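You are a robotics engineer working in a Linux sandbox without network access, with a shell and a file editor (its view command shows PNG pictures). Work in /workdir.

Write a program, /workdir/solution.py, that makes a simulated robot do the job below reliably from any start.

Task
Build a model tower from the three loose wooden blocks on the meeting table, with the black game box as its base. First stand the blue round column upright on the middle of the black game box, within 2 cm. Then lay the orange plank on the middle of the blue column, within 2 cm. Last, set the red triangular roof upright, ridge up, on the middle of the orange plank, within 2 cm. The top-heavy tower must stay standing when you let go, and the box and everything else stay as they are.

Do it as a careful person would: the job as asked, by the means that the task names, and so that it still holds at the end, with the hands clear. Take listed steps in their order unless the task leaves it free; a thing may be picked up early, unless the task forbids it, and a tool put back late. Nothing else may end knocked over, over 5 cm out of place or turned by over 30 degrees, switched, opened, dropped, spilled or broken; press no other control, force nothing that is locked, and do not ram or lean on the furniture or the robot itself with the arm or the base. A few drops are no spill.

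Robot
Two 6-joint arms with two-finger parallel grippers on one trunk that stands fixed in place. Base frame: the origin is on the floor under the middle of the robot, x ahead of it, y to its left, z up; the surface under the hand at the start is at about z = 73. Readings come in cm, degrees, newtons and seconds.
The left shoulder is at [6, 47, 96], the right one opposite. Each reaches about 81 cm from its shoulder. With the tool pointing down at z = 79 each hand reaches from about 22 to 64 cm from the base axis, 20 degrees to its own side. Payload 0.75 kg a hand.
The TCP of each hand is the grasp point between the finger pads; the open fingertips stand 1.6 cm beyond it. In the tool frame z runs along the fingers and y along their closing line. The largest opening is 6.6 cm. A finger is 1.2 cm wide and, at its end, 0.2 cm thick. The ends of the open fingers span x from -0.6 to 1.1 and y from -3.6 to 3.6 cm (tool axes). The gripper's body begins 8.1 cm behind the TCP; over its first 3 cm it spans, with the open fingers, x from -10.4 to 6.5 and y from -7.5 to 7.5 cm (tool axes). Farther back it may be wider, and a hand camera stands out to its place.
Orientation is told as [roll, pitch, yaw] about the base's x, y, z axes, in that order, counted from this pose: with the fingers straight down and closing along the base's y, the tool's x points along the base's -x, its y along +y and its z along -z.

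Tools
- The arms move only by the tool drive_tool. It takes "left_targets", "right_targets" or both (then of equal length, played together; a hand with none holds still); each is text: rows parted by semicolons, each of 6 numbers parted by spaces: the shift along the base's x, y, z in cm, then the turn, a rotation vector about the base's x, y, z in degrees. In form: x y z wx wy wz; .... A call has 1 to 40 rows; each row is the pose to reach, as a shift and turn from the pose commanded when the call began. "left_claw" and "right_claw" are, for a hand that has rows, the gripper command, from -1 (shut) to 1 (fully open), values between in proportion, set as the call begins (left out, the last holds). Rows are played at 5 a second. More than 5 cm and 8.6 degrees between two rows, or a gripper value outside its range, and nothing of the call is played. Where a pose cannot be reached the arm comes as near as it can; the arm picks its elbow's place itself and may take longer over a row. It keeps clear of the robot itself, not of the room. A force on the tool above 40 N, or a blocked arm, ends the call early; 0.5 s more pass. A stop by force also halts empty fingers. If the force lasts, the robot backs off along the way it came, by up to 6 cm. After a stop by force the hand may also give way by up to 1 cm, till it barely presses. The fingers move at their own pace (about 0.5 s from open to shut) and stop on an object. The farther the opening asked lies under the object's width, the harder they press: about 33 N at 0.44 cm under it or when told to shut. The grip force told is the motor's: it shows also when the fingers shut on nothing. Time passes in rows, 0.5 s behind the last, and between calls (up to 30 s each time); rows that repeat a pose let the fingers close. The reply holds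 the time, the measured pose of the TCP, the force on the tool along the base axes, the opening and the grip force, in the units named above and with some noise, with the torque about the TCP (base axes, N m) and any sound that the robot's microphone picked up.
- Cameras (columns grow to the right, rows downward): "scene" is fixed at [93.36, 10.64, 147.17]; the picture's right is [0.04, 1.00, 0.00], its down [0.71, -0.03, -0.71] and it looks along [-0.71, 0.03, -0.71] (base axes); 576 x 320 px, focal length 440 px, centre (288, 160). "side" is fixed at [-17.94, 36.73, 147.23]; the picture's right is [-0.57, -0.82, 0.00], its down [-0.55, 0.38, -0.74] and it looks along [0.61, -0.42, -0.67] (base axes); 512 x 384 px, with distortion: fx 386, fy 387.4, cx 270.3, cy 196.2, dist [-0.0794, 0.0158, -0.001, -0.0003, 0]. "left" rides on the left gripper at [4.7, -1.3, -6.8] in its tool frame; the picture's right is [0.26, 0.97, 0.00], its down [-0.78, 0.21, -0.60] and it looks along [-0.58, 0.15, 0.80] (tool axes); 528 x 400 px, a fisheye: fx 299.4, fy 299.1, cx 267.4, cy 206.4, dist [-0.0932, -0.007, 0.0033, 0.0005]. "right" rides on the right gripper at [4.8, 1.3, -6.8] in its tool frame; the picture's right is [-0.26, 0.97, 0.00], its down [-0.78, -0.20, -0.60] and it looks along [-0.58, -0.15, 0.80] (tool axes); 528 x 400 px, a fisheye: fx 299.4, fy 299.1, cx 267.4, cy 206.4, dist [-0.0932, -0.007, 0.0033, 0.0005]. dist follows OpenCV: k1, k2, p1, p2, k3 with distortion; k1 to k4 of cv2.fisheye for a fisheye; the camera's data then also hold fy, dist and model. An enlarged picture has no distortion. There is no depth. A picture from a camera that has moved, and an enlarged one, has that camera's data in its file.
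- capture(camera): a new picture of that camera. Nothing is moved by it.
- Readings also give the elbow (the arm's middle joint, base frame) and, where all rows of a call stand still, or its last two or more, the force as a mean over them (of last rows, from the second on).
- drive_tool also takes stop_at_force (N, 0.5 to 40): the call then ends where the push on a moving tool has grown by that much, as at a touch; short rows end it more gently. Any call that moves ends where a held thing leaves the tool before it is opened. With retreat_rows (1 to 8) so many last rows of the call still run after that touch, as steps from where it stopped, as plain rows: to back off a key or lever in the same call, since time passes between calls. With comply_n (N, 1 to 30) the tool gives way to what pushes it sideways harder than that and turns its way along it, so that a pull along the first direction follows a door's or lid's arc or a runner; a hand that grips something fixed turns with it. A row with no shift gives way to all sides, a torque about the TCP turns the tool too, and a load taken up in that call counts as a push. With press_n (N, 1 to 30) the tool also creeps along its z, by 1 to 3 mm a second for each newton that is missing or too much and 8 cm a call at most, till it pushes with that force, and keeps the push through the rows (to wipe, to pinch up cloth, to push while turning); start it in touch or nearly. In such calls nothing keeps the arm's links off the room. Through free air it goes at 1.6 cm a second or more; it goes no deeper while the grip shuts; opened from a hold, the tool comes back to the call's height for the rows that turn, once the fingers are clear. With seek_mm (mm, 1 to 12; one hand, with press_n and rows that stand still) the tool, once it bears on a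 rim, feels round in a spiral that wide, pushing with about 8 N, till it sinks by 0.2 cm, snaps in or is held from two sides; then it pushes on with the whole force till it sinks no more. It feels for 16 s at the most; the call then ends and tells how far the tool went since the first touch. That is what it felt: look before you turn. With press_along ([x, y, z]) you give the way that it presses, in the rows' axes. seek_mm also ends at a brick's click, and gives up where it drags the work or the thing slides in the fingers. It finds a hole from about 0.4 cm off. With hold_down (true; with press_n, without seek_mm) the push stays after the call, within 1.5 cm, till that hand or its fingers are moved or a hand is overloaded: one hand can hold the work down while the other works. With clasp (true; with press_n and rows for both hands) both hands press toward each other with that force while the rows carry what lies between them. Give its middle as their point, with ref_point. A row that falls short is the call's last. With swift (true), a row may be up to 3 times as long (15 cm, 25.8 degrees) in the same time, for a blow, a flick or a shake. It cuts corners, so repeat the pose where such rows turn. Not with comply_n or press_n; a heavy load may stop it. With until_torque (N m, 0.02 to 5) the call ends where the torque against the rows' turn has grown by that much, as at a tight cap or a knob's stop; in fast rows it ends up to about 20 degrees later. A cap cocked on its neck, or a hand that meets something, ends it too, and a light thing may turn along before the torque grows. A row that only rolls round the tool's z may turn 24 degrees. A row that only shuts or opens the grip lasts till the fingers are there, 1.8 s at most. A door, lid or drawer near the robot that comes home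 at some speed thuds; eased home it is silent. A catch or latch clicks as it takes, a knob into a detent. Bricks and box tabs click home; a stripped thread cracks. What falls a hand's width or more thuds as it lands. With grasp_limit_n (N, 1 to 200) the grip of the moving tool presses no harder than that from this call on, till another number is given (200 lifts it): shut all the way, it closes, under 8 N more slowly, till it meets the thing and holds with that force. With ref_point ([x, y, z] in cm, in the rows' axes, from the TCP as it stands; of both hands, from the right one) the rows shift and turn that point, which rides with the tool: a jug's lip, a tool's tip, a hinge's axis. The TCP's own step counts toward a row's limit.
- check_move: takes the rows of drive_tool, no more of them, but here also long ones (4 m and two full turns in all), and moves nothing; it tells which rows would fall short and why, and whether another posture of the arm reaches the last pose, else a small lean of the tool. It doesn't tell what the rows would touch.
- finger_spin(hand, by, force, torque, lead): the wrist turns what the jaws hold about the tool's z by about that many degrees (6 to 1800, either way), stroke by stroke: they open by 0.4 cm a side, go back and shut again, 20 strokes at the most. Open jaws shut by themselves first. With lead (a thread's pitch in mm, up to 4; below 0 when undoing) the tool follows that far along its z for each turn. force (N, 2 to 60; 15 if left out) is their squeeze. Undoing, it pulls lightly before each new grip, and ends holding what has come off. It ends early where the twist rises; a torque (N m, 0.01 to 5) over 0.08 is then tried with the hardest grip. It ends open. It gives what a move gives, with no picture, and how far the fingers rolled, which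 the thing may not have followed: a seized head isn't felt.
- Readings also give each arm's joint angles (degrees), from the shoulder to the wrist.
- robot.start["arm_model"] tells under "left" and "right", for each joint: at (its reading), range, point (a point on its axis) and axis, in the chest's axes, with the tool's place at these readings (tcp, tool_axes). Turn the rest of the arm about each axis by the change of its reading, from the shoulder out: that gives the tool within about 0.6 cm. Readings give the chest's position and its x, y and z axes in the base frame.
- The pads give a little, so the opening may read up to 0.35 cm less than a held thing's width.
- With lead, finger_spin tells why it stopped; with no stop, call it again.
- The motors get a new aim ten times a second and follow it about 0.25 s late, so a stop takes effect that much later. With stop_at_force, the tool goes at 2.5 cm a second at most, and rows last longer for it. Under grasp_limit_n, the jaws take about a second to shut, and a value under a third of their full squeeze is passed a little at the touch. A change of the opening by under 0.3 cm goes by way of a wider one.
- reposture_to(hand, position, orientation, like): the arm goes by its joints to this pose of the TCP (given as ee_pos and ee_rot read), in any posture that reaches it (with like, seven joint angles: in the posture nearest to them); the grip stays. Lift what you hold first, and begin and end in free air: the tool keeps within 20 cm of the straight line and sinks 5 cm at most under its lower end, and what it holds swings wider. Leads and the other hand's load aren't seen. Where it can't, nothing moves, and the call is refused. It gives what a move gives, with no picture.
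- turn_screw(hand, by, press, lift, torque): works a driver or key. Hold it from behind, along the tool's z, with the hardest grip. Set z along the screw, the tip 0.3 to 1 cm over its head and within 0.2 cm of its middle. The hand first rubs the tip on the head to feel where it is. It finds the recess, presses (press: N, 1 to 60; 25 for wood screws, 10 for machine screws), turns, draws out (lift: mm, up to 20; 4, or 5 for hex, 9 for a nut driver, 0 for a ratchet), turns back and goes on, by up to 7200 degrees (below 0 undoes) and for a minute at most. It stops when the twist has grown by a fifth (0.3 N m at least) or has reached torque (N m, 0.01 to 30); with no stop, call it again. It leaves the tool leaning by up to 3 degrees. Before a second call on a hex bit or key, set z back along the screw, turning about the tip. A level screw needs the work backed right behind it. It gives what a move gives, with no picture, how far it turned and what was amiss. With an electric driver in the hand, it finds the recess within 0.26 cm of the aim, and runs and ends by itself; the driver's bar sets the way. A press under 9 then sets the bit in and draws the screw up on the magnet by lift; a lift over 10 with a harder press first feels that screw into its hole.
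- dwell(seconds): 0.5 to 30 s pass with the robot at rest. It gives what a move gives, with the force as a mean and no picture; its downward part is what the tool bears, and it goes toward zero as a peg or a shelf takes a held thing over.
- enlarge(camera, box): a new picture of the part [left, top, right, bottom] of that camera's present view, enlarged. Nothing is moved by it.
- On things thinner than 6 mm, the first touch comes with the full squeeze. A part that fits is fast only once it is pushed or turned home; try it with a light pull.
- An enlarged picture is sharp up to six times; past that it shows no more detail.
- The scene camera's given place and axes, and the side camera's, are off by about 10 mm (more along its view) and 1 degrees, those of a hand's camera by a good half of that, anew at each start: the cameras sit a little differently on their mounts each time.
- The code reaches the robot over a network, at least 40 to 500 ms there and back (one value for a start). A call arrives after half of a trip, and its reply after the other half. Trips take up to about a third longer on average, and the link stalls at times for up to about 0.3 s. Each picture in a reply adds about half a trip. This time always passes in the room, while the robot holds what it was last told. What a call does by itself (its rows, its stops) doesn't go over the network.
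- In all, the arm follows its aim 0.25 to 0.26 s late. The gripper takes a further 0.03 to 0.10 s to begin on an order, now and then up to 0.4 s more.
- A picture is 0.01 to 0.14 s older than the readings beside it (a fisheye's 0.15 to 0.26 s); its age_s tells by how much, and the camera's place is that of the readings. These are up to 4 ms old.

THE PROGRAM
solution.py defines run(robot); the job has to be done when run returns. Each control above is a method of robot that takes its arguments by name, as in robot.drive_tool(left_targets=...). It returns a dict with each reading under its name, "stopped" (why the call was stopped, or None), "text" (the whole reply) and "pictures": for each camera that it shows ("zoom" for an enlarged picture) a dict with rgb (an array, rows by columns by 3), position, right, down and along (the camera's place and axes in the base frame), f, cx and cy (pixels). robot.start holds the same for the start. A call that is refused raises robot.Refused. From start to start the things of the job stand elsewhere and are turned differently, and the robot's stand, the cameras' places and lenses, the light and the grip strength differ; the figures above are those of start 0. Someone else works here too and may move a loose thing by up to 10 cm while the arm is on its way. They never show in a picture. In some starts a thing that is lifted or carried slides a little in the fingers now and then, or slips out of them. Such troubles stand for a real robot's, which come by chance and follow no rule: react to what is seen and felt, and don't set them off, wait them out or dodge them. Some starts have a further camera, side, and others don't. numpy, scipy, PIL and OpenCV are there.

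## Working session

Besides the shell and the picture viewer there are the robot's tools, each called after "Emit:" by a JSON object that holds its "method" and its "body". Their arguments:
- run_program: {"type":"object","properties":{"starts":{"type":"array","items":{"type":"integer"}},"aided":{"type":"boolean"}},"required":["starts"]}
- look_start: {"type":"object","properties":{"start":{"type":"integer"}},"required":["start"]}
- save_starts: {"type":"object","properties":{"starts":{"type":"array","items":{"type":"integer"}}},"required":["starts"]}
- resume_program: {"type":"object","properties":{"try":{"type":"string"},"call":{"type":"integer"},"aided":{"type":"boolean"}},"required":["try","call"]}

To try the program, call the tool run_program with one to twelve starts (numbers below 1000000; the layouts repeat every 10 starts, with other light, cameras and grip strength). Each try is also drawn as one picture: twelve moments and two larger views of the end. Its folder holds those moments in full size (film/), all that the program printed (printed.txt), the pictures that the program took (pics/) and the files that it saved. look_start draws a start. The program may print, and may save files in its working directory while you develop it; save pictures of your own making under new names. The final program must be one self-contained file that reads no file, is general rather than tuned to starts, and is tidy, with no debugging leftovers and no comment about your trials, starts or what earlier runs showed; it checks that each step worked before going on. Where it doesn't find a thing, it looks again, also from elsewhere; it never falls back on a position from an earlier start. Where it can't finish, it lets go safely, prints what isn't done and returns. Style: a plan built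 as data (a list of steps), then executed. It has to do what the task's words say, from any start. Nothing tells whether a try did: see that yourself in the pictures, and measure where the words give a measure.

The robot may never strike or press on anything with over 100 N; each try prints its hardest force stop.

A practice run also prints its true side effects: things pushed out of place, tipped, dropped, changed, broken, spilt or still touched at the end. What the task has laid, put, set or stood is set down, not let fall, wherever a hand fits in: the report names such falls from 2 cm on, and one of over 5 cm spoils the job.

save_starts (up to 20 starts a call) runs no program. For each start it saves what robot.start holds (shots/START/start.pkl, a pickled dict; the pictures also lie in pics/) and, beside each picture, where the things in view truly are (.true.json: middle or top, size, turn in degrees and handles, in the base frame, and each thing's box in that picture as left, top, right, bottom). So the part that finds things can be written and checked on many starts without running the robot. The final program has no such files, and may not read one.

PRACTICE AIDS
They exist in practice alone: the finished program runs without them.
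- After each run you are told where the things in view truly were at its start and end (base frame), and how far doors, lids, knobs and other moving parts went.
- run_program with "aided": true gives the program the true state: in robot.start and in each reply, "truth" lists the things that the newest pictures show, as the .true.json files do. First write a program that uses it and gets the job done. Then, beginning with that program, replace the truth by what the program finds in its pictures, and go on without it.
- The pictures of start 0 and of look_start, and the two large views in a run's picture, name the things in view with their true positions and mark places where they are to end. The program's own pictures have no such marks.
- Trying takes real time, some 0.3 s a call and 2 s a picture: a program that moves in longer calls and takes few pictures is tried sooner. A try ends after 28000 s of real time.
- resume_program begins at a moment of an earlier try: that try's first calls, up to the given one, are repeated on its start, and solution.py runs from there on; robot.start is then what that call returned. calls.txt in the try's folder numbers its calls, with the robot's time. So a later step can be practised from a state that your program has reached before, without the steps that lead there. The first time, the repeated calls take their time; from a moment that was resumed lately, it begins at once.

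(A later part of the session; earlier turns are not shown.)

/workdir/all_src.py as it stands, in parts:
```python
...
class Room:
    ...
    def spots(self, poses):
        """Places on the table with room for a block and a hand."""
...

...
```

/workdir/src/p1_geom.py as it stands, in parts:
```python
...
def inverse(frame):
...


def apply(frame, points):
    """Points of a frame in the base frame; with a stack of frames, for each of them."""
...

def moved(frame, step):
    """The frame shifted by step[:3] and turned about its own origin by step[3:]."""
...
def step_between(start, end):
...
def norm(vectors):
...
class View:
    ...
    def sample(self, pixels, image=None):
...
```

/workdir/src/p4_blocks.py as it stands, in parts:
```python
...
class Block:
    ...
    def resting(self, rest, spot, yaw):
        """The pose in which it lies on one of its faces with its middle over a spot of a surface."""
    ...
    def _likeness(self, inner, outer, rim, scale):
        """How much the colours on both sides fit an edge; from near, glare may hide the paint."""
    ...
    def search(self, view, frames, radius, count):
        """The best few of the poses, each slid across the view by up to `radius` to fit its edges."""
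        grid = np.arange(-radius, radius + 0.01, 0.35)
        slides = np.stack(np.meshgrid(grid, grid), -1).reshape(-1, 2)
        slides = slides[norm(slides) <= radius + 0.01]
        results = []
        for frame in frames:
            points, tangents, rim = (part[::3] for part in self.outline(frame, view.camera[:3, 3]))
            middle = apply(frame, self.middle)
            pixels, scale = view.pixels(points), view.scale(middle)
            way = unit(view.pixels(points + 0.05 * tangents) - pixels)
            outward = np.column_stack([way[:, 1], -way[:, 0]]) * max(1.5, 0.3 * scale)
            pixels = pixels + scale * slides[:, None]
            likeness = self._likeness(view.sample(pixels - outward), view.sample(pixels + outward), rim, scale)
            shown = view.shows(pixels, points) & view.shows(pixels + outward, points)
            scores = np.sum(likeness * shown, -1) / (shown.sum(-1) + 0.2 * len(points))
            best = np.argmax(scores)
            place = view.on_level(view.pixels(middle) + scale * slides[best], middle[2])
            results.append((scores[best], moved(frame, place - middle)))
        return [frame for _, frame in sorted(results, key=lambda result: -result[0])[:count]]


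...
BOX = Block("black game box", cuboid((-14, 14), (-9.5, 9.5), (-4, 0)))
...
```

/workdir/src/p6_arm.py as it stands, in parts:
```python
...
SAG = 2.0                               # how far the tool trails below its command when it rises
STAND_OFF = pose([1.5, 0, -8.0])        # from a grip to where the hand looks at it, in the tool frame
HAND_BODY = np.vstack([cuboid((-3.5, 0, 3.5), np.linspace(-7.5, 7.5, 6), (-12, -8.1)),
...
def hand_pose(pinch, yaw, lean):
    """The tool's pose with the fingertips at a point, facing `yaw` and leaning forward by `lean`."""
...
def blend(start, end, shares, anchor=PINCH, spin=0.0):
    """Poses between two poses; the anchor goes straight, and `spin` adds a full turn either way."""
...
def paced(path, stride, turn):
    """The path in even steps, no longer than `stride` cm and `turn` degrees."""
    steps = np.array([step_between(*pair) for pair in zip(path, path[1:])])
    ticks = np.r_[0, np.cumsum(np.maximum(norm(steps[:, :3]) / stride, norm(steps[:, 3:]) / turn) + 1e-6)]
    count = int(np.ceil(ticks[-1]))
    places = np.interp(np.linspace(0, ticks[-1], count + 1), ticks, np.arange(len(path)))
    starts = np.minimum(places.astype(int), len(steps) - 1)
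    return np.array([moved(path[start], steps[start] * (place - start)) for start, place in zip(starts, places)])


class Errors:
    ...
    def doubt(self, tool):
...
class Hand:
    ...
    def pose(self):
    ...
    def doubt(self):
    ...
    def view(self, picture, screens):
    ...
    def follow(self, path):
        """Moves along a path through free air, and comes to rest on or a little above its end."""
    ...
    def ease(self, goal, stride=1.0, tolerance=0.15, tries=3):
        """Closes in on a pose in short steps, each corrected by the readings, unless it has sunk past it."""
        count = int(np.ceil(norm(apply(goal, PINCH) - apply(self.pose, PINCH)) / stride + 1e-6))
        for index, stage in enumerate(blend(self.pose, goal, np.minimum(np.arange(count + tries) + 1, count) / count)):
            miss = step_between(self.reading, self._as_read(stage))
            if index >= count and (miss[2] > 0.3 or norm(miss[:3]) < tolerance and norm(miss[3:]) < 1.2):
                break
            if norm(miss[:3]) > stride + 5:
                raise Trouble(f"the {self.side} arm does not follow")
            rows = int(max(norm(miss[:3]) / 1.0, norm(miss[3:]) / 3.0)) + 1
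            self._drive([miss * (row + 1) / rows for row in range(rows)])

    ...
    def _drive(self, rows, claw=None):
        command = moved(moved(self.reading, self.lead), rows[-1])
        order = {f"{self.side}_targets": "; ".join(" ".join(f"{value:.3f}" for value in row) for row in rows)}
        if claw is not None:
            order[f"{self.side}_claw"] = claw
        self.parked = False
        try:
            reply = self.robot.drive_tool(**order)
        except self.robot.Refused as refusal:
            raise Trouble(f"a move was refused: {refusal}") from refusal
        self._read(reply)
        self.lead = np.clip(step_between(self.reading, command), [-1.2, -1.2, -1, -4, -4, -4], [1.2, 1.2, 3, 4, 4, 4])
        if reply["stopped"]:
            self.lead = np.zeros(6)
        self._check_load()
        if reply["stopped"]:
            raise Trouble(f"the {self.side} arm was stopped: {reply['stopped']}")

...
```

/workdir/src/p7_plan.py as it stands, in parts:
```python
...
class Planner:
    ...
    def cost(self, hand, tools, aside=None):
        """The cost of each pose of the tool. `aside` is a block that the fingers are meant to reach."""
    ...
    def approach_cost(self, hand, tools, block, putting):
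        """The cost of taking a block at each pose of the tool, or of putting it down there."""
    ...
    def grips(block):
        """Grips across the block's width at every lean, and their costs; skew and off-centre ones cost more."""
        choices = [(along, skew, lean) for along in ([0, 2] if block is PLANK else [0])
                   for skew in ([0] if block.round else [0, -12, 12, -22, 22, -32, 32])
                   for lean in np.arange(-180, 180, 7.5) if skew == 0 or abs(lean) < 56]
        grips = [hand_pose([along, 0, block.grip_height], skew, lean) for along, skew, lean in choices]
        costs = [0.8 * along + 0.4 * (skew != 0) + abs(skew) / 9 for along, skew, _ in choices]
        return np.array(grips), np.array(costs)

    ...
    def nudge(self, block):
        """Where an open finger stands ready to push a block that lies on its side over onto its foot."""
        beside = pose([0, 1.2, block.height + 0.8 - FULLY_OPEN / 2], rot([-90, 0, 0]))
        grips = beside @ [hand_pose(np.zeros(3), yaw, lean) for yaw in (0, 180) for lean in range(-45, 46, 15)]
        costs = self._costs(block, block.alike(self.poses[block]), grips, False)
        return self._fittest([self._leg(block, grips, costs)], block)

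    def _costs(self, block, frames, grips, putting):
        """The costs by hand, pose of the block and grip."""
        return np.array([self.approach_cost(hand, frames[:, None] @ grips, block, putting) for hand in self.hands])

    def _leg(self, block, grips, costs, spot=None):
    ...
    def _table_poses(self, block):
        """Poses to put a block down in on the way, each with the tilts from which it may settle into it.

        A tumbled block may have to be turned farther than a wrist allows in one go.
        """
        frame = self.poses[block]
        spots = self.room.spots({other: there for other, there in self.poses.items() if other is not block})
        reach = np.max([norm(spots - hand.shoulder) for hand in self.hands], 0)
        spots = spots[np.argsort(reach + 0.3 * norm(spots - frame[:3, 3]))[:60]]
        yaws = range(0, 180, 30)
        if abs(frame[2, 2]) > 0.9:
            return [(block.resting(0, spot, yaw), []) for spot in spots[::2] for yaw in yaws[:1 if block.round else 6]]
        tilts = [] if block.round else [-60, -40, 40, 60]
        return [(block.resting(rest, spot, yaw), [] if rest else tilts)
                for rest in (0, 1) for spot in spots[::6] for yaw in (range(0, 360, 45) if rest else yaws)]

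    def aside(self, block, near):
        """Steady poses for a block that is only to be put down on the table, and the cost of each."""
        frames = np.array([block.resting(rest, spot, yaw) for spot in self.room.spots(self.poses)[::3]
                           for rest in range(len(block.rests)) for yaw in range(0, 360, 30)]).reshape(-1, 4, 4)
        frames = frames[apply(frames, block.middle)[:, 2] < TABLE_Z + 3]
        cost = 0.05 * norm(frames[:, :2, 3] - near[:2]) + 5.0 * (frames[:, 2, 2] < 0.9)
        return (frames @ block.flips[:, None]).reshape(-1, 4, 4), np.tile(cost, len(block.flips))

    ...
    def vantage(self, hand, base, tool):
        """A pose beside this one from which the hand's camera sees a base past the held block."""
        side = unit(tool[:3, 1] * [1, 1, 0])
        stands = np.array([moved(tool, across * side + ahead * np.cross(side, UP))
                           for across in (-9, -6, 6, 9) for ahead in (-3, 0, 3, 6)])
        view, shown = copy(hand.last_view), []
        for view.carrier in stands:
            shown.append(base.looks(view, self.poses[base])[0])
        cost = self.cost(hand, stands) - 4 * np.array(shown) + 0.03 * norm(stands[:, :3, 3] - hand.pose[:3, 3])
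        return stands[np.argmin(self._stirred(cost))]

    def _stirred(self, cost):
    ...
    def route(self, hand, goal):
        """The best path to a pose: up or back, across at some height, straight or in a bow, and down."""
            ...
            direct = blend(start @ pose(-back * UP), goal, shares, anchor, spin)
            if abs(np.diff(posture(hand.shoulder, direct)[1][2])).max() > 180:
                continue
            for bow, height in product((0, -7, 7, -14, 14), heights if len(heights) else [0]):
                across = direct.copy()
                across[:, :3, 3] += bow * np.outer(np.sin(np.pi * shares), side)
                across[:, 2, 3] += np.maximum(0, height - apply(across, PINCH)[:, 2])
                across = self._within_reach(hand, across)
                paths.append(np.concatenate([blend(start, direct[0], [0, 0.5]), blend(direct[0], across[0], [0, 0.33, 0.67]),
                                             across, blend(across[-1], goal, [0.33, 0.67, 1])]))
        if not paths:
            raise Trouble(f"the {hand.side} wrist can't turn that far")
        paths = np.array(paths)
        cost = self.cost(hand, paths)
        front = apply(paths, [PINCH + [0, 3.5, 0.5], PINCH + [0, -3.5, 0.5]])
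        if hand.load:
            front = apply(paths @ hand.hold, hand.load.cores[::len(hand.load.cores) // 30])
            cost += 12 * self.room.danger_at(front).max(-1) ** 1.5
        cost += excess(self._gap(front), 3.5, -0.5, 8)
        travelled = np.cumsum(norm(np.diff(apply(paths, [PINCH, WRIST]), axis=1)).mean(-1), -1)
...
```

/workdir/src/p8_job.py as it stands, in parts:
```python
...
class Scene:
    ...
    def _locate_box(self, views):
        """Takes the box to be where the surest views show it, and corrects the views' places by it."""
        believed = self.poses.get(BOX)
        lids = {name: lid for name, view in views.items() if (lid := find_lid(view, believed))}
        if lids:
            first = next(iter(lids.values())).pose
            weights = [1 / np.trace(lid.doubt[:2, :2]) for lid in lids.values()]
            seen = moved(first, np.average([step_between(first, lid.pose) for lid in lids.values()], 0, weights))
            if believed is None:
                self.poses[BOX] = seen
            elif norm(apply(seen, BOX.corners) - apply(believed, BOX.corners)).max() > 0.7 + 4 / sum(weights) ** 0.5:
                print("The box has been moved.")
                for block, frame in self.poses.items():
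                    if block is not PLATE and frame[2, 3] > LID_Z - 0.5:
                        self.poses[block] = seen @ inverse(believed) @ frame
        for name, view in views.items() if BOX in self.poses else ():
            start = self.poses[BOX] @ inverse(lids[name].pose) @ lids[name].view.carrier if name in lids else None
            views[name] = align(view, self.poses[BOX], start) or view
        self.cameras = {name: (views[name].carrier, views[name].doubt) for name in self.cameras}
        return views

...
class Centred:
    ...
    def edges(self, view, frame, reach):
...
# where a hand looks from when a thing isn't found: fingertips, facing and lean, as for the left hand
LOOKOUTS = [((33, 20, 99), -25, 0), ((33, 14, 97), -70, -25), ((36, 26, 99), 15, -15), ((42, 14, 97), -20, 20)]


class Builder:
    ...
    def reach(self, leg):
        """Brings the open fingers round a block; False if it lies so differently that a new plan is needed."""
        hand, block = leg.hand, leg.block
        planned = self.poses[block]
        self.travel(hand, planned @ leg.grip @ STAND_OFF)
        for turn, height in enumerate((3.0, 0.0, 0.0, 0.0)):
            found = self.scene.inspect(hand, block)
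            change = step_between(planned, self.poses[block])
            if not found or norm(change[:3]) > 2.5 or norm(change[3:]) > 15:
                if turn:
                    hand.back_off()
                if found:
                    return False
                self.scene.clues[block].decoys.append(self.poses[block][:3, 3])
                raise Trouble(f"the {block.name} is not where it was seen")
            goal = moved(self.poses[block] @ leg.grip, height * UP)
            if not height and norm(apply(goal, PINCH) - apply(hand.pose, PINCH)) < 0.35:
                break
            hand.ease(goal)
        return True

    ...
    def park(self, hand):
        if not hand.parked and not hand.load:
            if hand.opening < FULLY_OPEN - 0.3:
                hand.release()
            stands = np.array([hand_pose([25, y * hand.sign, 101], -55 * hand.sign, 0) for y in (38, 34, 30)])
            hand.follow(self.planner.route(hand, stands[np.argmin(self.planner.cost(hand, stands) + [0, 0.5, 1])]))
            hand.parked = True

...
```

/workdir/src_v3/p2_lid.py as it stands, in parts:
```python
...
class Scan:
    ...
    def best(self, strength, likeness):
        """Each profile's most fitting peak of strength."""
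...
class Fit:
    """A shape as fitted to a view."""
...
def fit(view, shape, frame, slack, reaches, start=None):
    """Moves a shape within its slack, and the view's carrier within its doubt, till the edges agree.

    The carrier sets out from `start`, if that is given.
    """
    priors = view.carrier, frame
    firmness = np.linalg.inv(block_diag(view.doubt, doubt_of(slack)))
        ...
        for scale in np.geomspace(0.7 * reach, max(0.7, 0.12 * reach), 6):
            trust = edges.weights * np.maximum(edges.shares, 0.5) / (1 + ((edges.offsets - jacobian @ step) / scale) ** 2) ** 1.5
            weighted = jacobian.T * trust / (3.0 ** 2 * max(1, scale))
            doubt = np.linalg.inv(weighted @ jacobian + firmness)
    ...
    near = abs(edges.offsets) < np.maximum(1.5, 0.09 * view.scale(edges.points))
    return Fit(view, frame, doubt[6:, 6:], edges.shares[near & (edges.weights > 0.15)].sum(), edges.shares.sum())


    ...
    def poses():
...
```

```bash
cd /workdir && cat > ed.py <<'E'
def sub(p,a,b,n=1):
    p='/workdir/src/'+p; s=open(p).read(); assert s.count(a)==n,(p,a,s.count(a)); open(p,'w').write(s.replace(a,b))
E
python - <<'E'
from ed import sub
sub('p2_lid.py','''            trust = edges.weights * np.maximum(edges.shares, 0.5) / (1 + ((edges.offsets - jacobian @ step) / scale) ** 2) ** 1.5
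''','''            misses = (edges.offsets - jacobian @ step) / scale
            trust = edges.weights * np.maximum(edges.shares, 0.5) / (1 + misses ** 2) ** 1.5
''')
sub('p2_lid.py','''    return Fit(view, frame, doubt[6:, 6:], edges.shares[near & (edges.weights > 0.15)].sum(), edges.shares.sum())
''','''    return Fit(view, frame, doubt[6:, 6:], edges.shares @ (near & (edges.weights > 0.15)), edges.shares.sum())
''')
sub('p4_blocks.py','''            likeness = self._likeness(view.sample(pixels - outward), view.sample(pixels + outward), rim, scale)
''','''            inner, outer = view.sample(pixels - outward), view.sample(pixels + outward)
            likeness = self._likeness(inner, outer, rim, scale)
''')
sub('p6_arm.py','''    return np.array([moved(path[start], steps[start] * (place - start)) for start, place in zip(starts, places)])
''','''    return np.array([moved(path[start], steps[start] * share)
                     for start, share in zip(starts, places - starts)])
''')
sub('p6_arm.py','''        for index, stage in enumerate(blend(self.pose, goal, np.minimum(np.arange(count + tries) + 1, count) / count)):
''','''        shares = np.minimum(np.arange(count + tries) + 1, count) / count
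        for index, stage in enumerate(blend(self.pose, goal, shares)):
''')
sub('p6_arm.py','''        self.lead = np.clip(step_between(self.reading, command), [-1.2, -1.2, -1, -4, -4, -4], [1.2, 1.2, 3, 4, 4, 4])
        if reply["stopped"]:
            self.lead = np.zeros(6)
''','''        self.lead = np.zeros(6) if reply["stopped"] else np.clip(step_between(self.reading, command), *LEADS)
''')
sub('p6_arm.py','''STAND_OFF = ''','''LEADS = (-1.2, -1.2, -1, -4, -4, -4), (1.2, 1.2, 3, 4, 4, 4)    # least and most by which it trails at rest
STAND_OFF = ''')
sub('p7_plan.py','''"""Grips across the block's width at every lean, and their costs; skew and off-centre ones cost more."""''','''"""Grips across the block's width at every lean, and their costs; square and central is best."""''')
sub('p7_plan.py','''        grips = beside @ [hand_pose(np.zeros(3), yaw, lean) for yaw in (0, 180) for lean in range(-45, 46, 15)]
''','''        grips = beside @ [hand_pose(np.zeros(3), *turn) for turn in product((0, 180), range(-45, 46, 15))]
''')
sub('p7_plan.py','''        return np.array([self.approach_cost(hand, frames[:, None] @ grips, block, putting) for hand in self.hands])
''','''        tools = frames[:, None] @ grips
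        return np.array([self.approach_cost(hand, tools, block, putting) for hand in self.hands])
''')
sub('p7_plan.py','''        yaws = range(0, 180, 30)
        if abs(frame[2, 2]) > 0.9:
            return [(block.resting(0, spot, yaw), []) for spot in spots[::2] for yaw in yaws[:1 if block.round else 6]]
''','''        yaws = [0] if block.round else range(0, 180, 30)
        if abs(frame[2, 2]) > 0.9:
            return [(block.resting(0, spot, yaw), []) for spot in spots[::2] for yaw in yaws]
''')
sub('p7_plan.py','''        frames = np.array([block.resting(rest, spot, yaw) for spot in self.room.spots(self.poses)[::3]
                           for rest in range(len(block.rests)) for yaw in range(0, 360, 30)]).reshape(-1, 4, 4)
''','''        choices = product(range(len(block.rests)), self.room.spots(self.poses)[::3], range(0, 360, 30))
        frames = np.array([block.resting(*choice) for choice in choices]).reshape(-1, 4, 4)
''')
sub('p7_plan.py','''        cost = self.cost(hand, stands) - 4 * np.array(shown) + 0.03 * norm(stands[:, :3, 3] - hand.pose[:3, 3])
        return stands[np.argmin(self._stirred(cost))]
''','''        way = norm(stands[:, :3, 3] - hand.pose[:3, 3])
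        return stands[np.argmin(self._stirred(self.cost(hand, stands) - 4 * np.array(shown) + 0.03 * way))]
''')
sub('p7_plan.py','''                paths.append(np.concatenate([blend(start, direct[0], [0, 0.5]), blend(direct[0], across[0], [0, 0.33, 0.67]),
                                             across, blend(across[-1], goal, [0.33, 0.67, 1])]))
''','''                paths.append(np.concatenate([blend(start, direct[0], [0, 0.5]),
                                             blend(direct[0], across[0], [0, 0.33, 0.67]),
                                             across, blend(across[-1], goal, [0.33, 0.67, 1])]))
''')
sub('p8_job.py','''            seen = moved(first, np.average([step_between(first, lid.pose) for lid in lids.values()], 0, weights))
            if believed is None:
                self.poses[BOX] = seen
            elif norm(apply(seen, BOX.corners) - apply(believed, BOX.corners)).max() > 0.7 + 4 / sum(weights) ** 0.5:
''','''            steps = [step_between(first, lid.pose) for lid in lids.values()]
            seen, margin = moved(first, np.average(steps, 0, weights)), 0.7 + 4 / np.sqrt(sum(weights))
            if believed is None:
                self.poses[BOX] = seen
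            elif norm(apply(seen, BOX.corners) - apply(believed, BOX.corners)).max() > margin:
''')
sub('p8_job.py','''            start = self.poses[BOX] @ inverse(lids[name].pose) @ lids[name].view.carrier if name in lids else None
''','''            lid = lids.get(name)
            start = self.poses[BOX] @ inverse(lid.pose) @ lid.view.carrier if lid else None
''')
sub('p8_job.py','''LOOKOUTS = [((33, 20, 99), -25, 0), ((33, 14, 97), -70, -25), ((36, 26, 99), 15, -15), ((42, 14, 97), -20, 20)]
''','''LOOKOUTS = [((33, 20, 99), -25, 0), ((33, 14, 97), -70, -25),
            ((36, 26, 99), 15, -15), ((42, 14, 97), -20, 20)]
''')
sub('p8_job.py','''"""Brings the open fingers round a block; False if it lies so differently that a new plan is needed."""''','''"""Brings the open fingers round a block; False if it lies so that a new plan is needed."""''')
sub('p8_job.py','''            hand.follow(self.planner.route(hand, stands[np.argmin(self.planner.cost(hand, stands) + [0, 0.5, 1])]))
''','''            stand = stands[np.argmin(self.planner.cost(hand, stands) + [0, 0.5, 1])]
            hand.follow(self.planner.route(hand, stand))
''')
E
./mk.sh && awk 'length>110 {print FILENAME":"FNR": "length": "$0}' src/p[0-9]*.py; grep -n "yaws" src/p7_plan.py
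```

```text
1790 solution.py
70:        yaws = np.arange(0, 360, 10.0)
71:        frames = pose(middle, rot(np.outer(yaws + bearing(self.poses[base][:3, 0]), UP)))
72:        cost = 1.0 * np.sin(np.radians(yaws)) ** 2 * (base is PLANK)
141:        yaws = [0] if block.round else range(0, 180, 30)
143:            return [(block.resting(0, spot, yaw), []) for spot in spots[::2] for yaw in yaws]
146:                for rest in (0, 1) for spot in spots[::6] for yaw in (range(0, 360, 45) if rest else yaws)]
```

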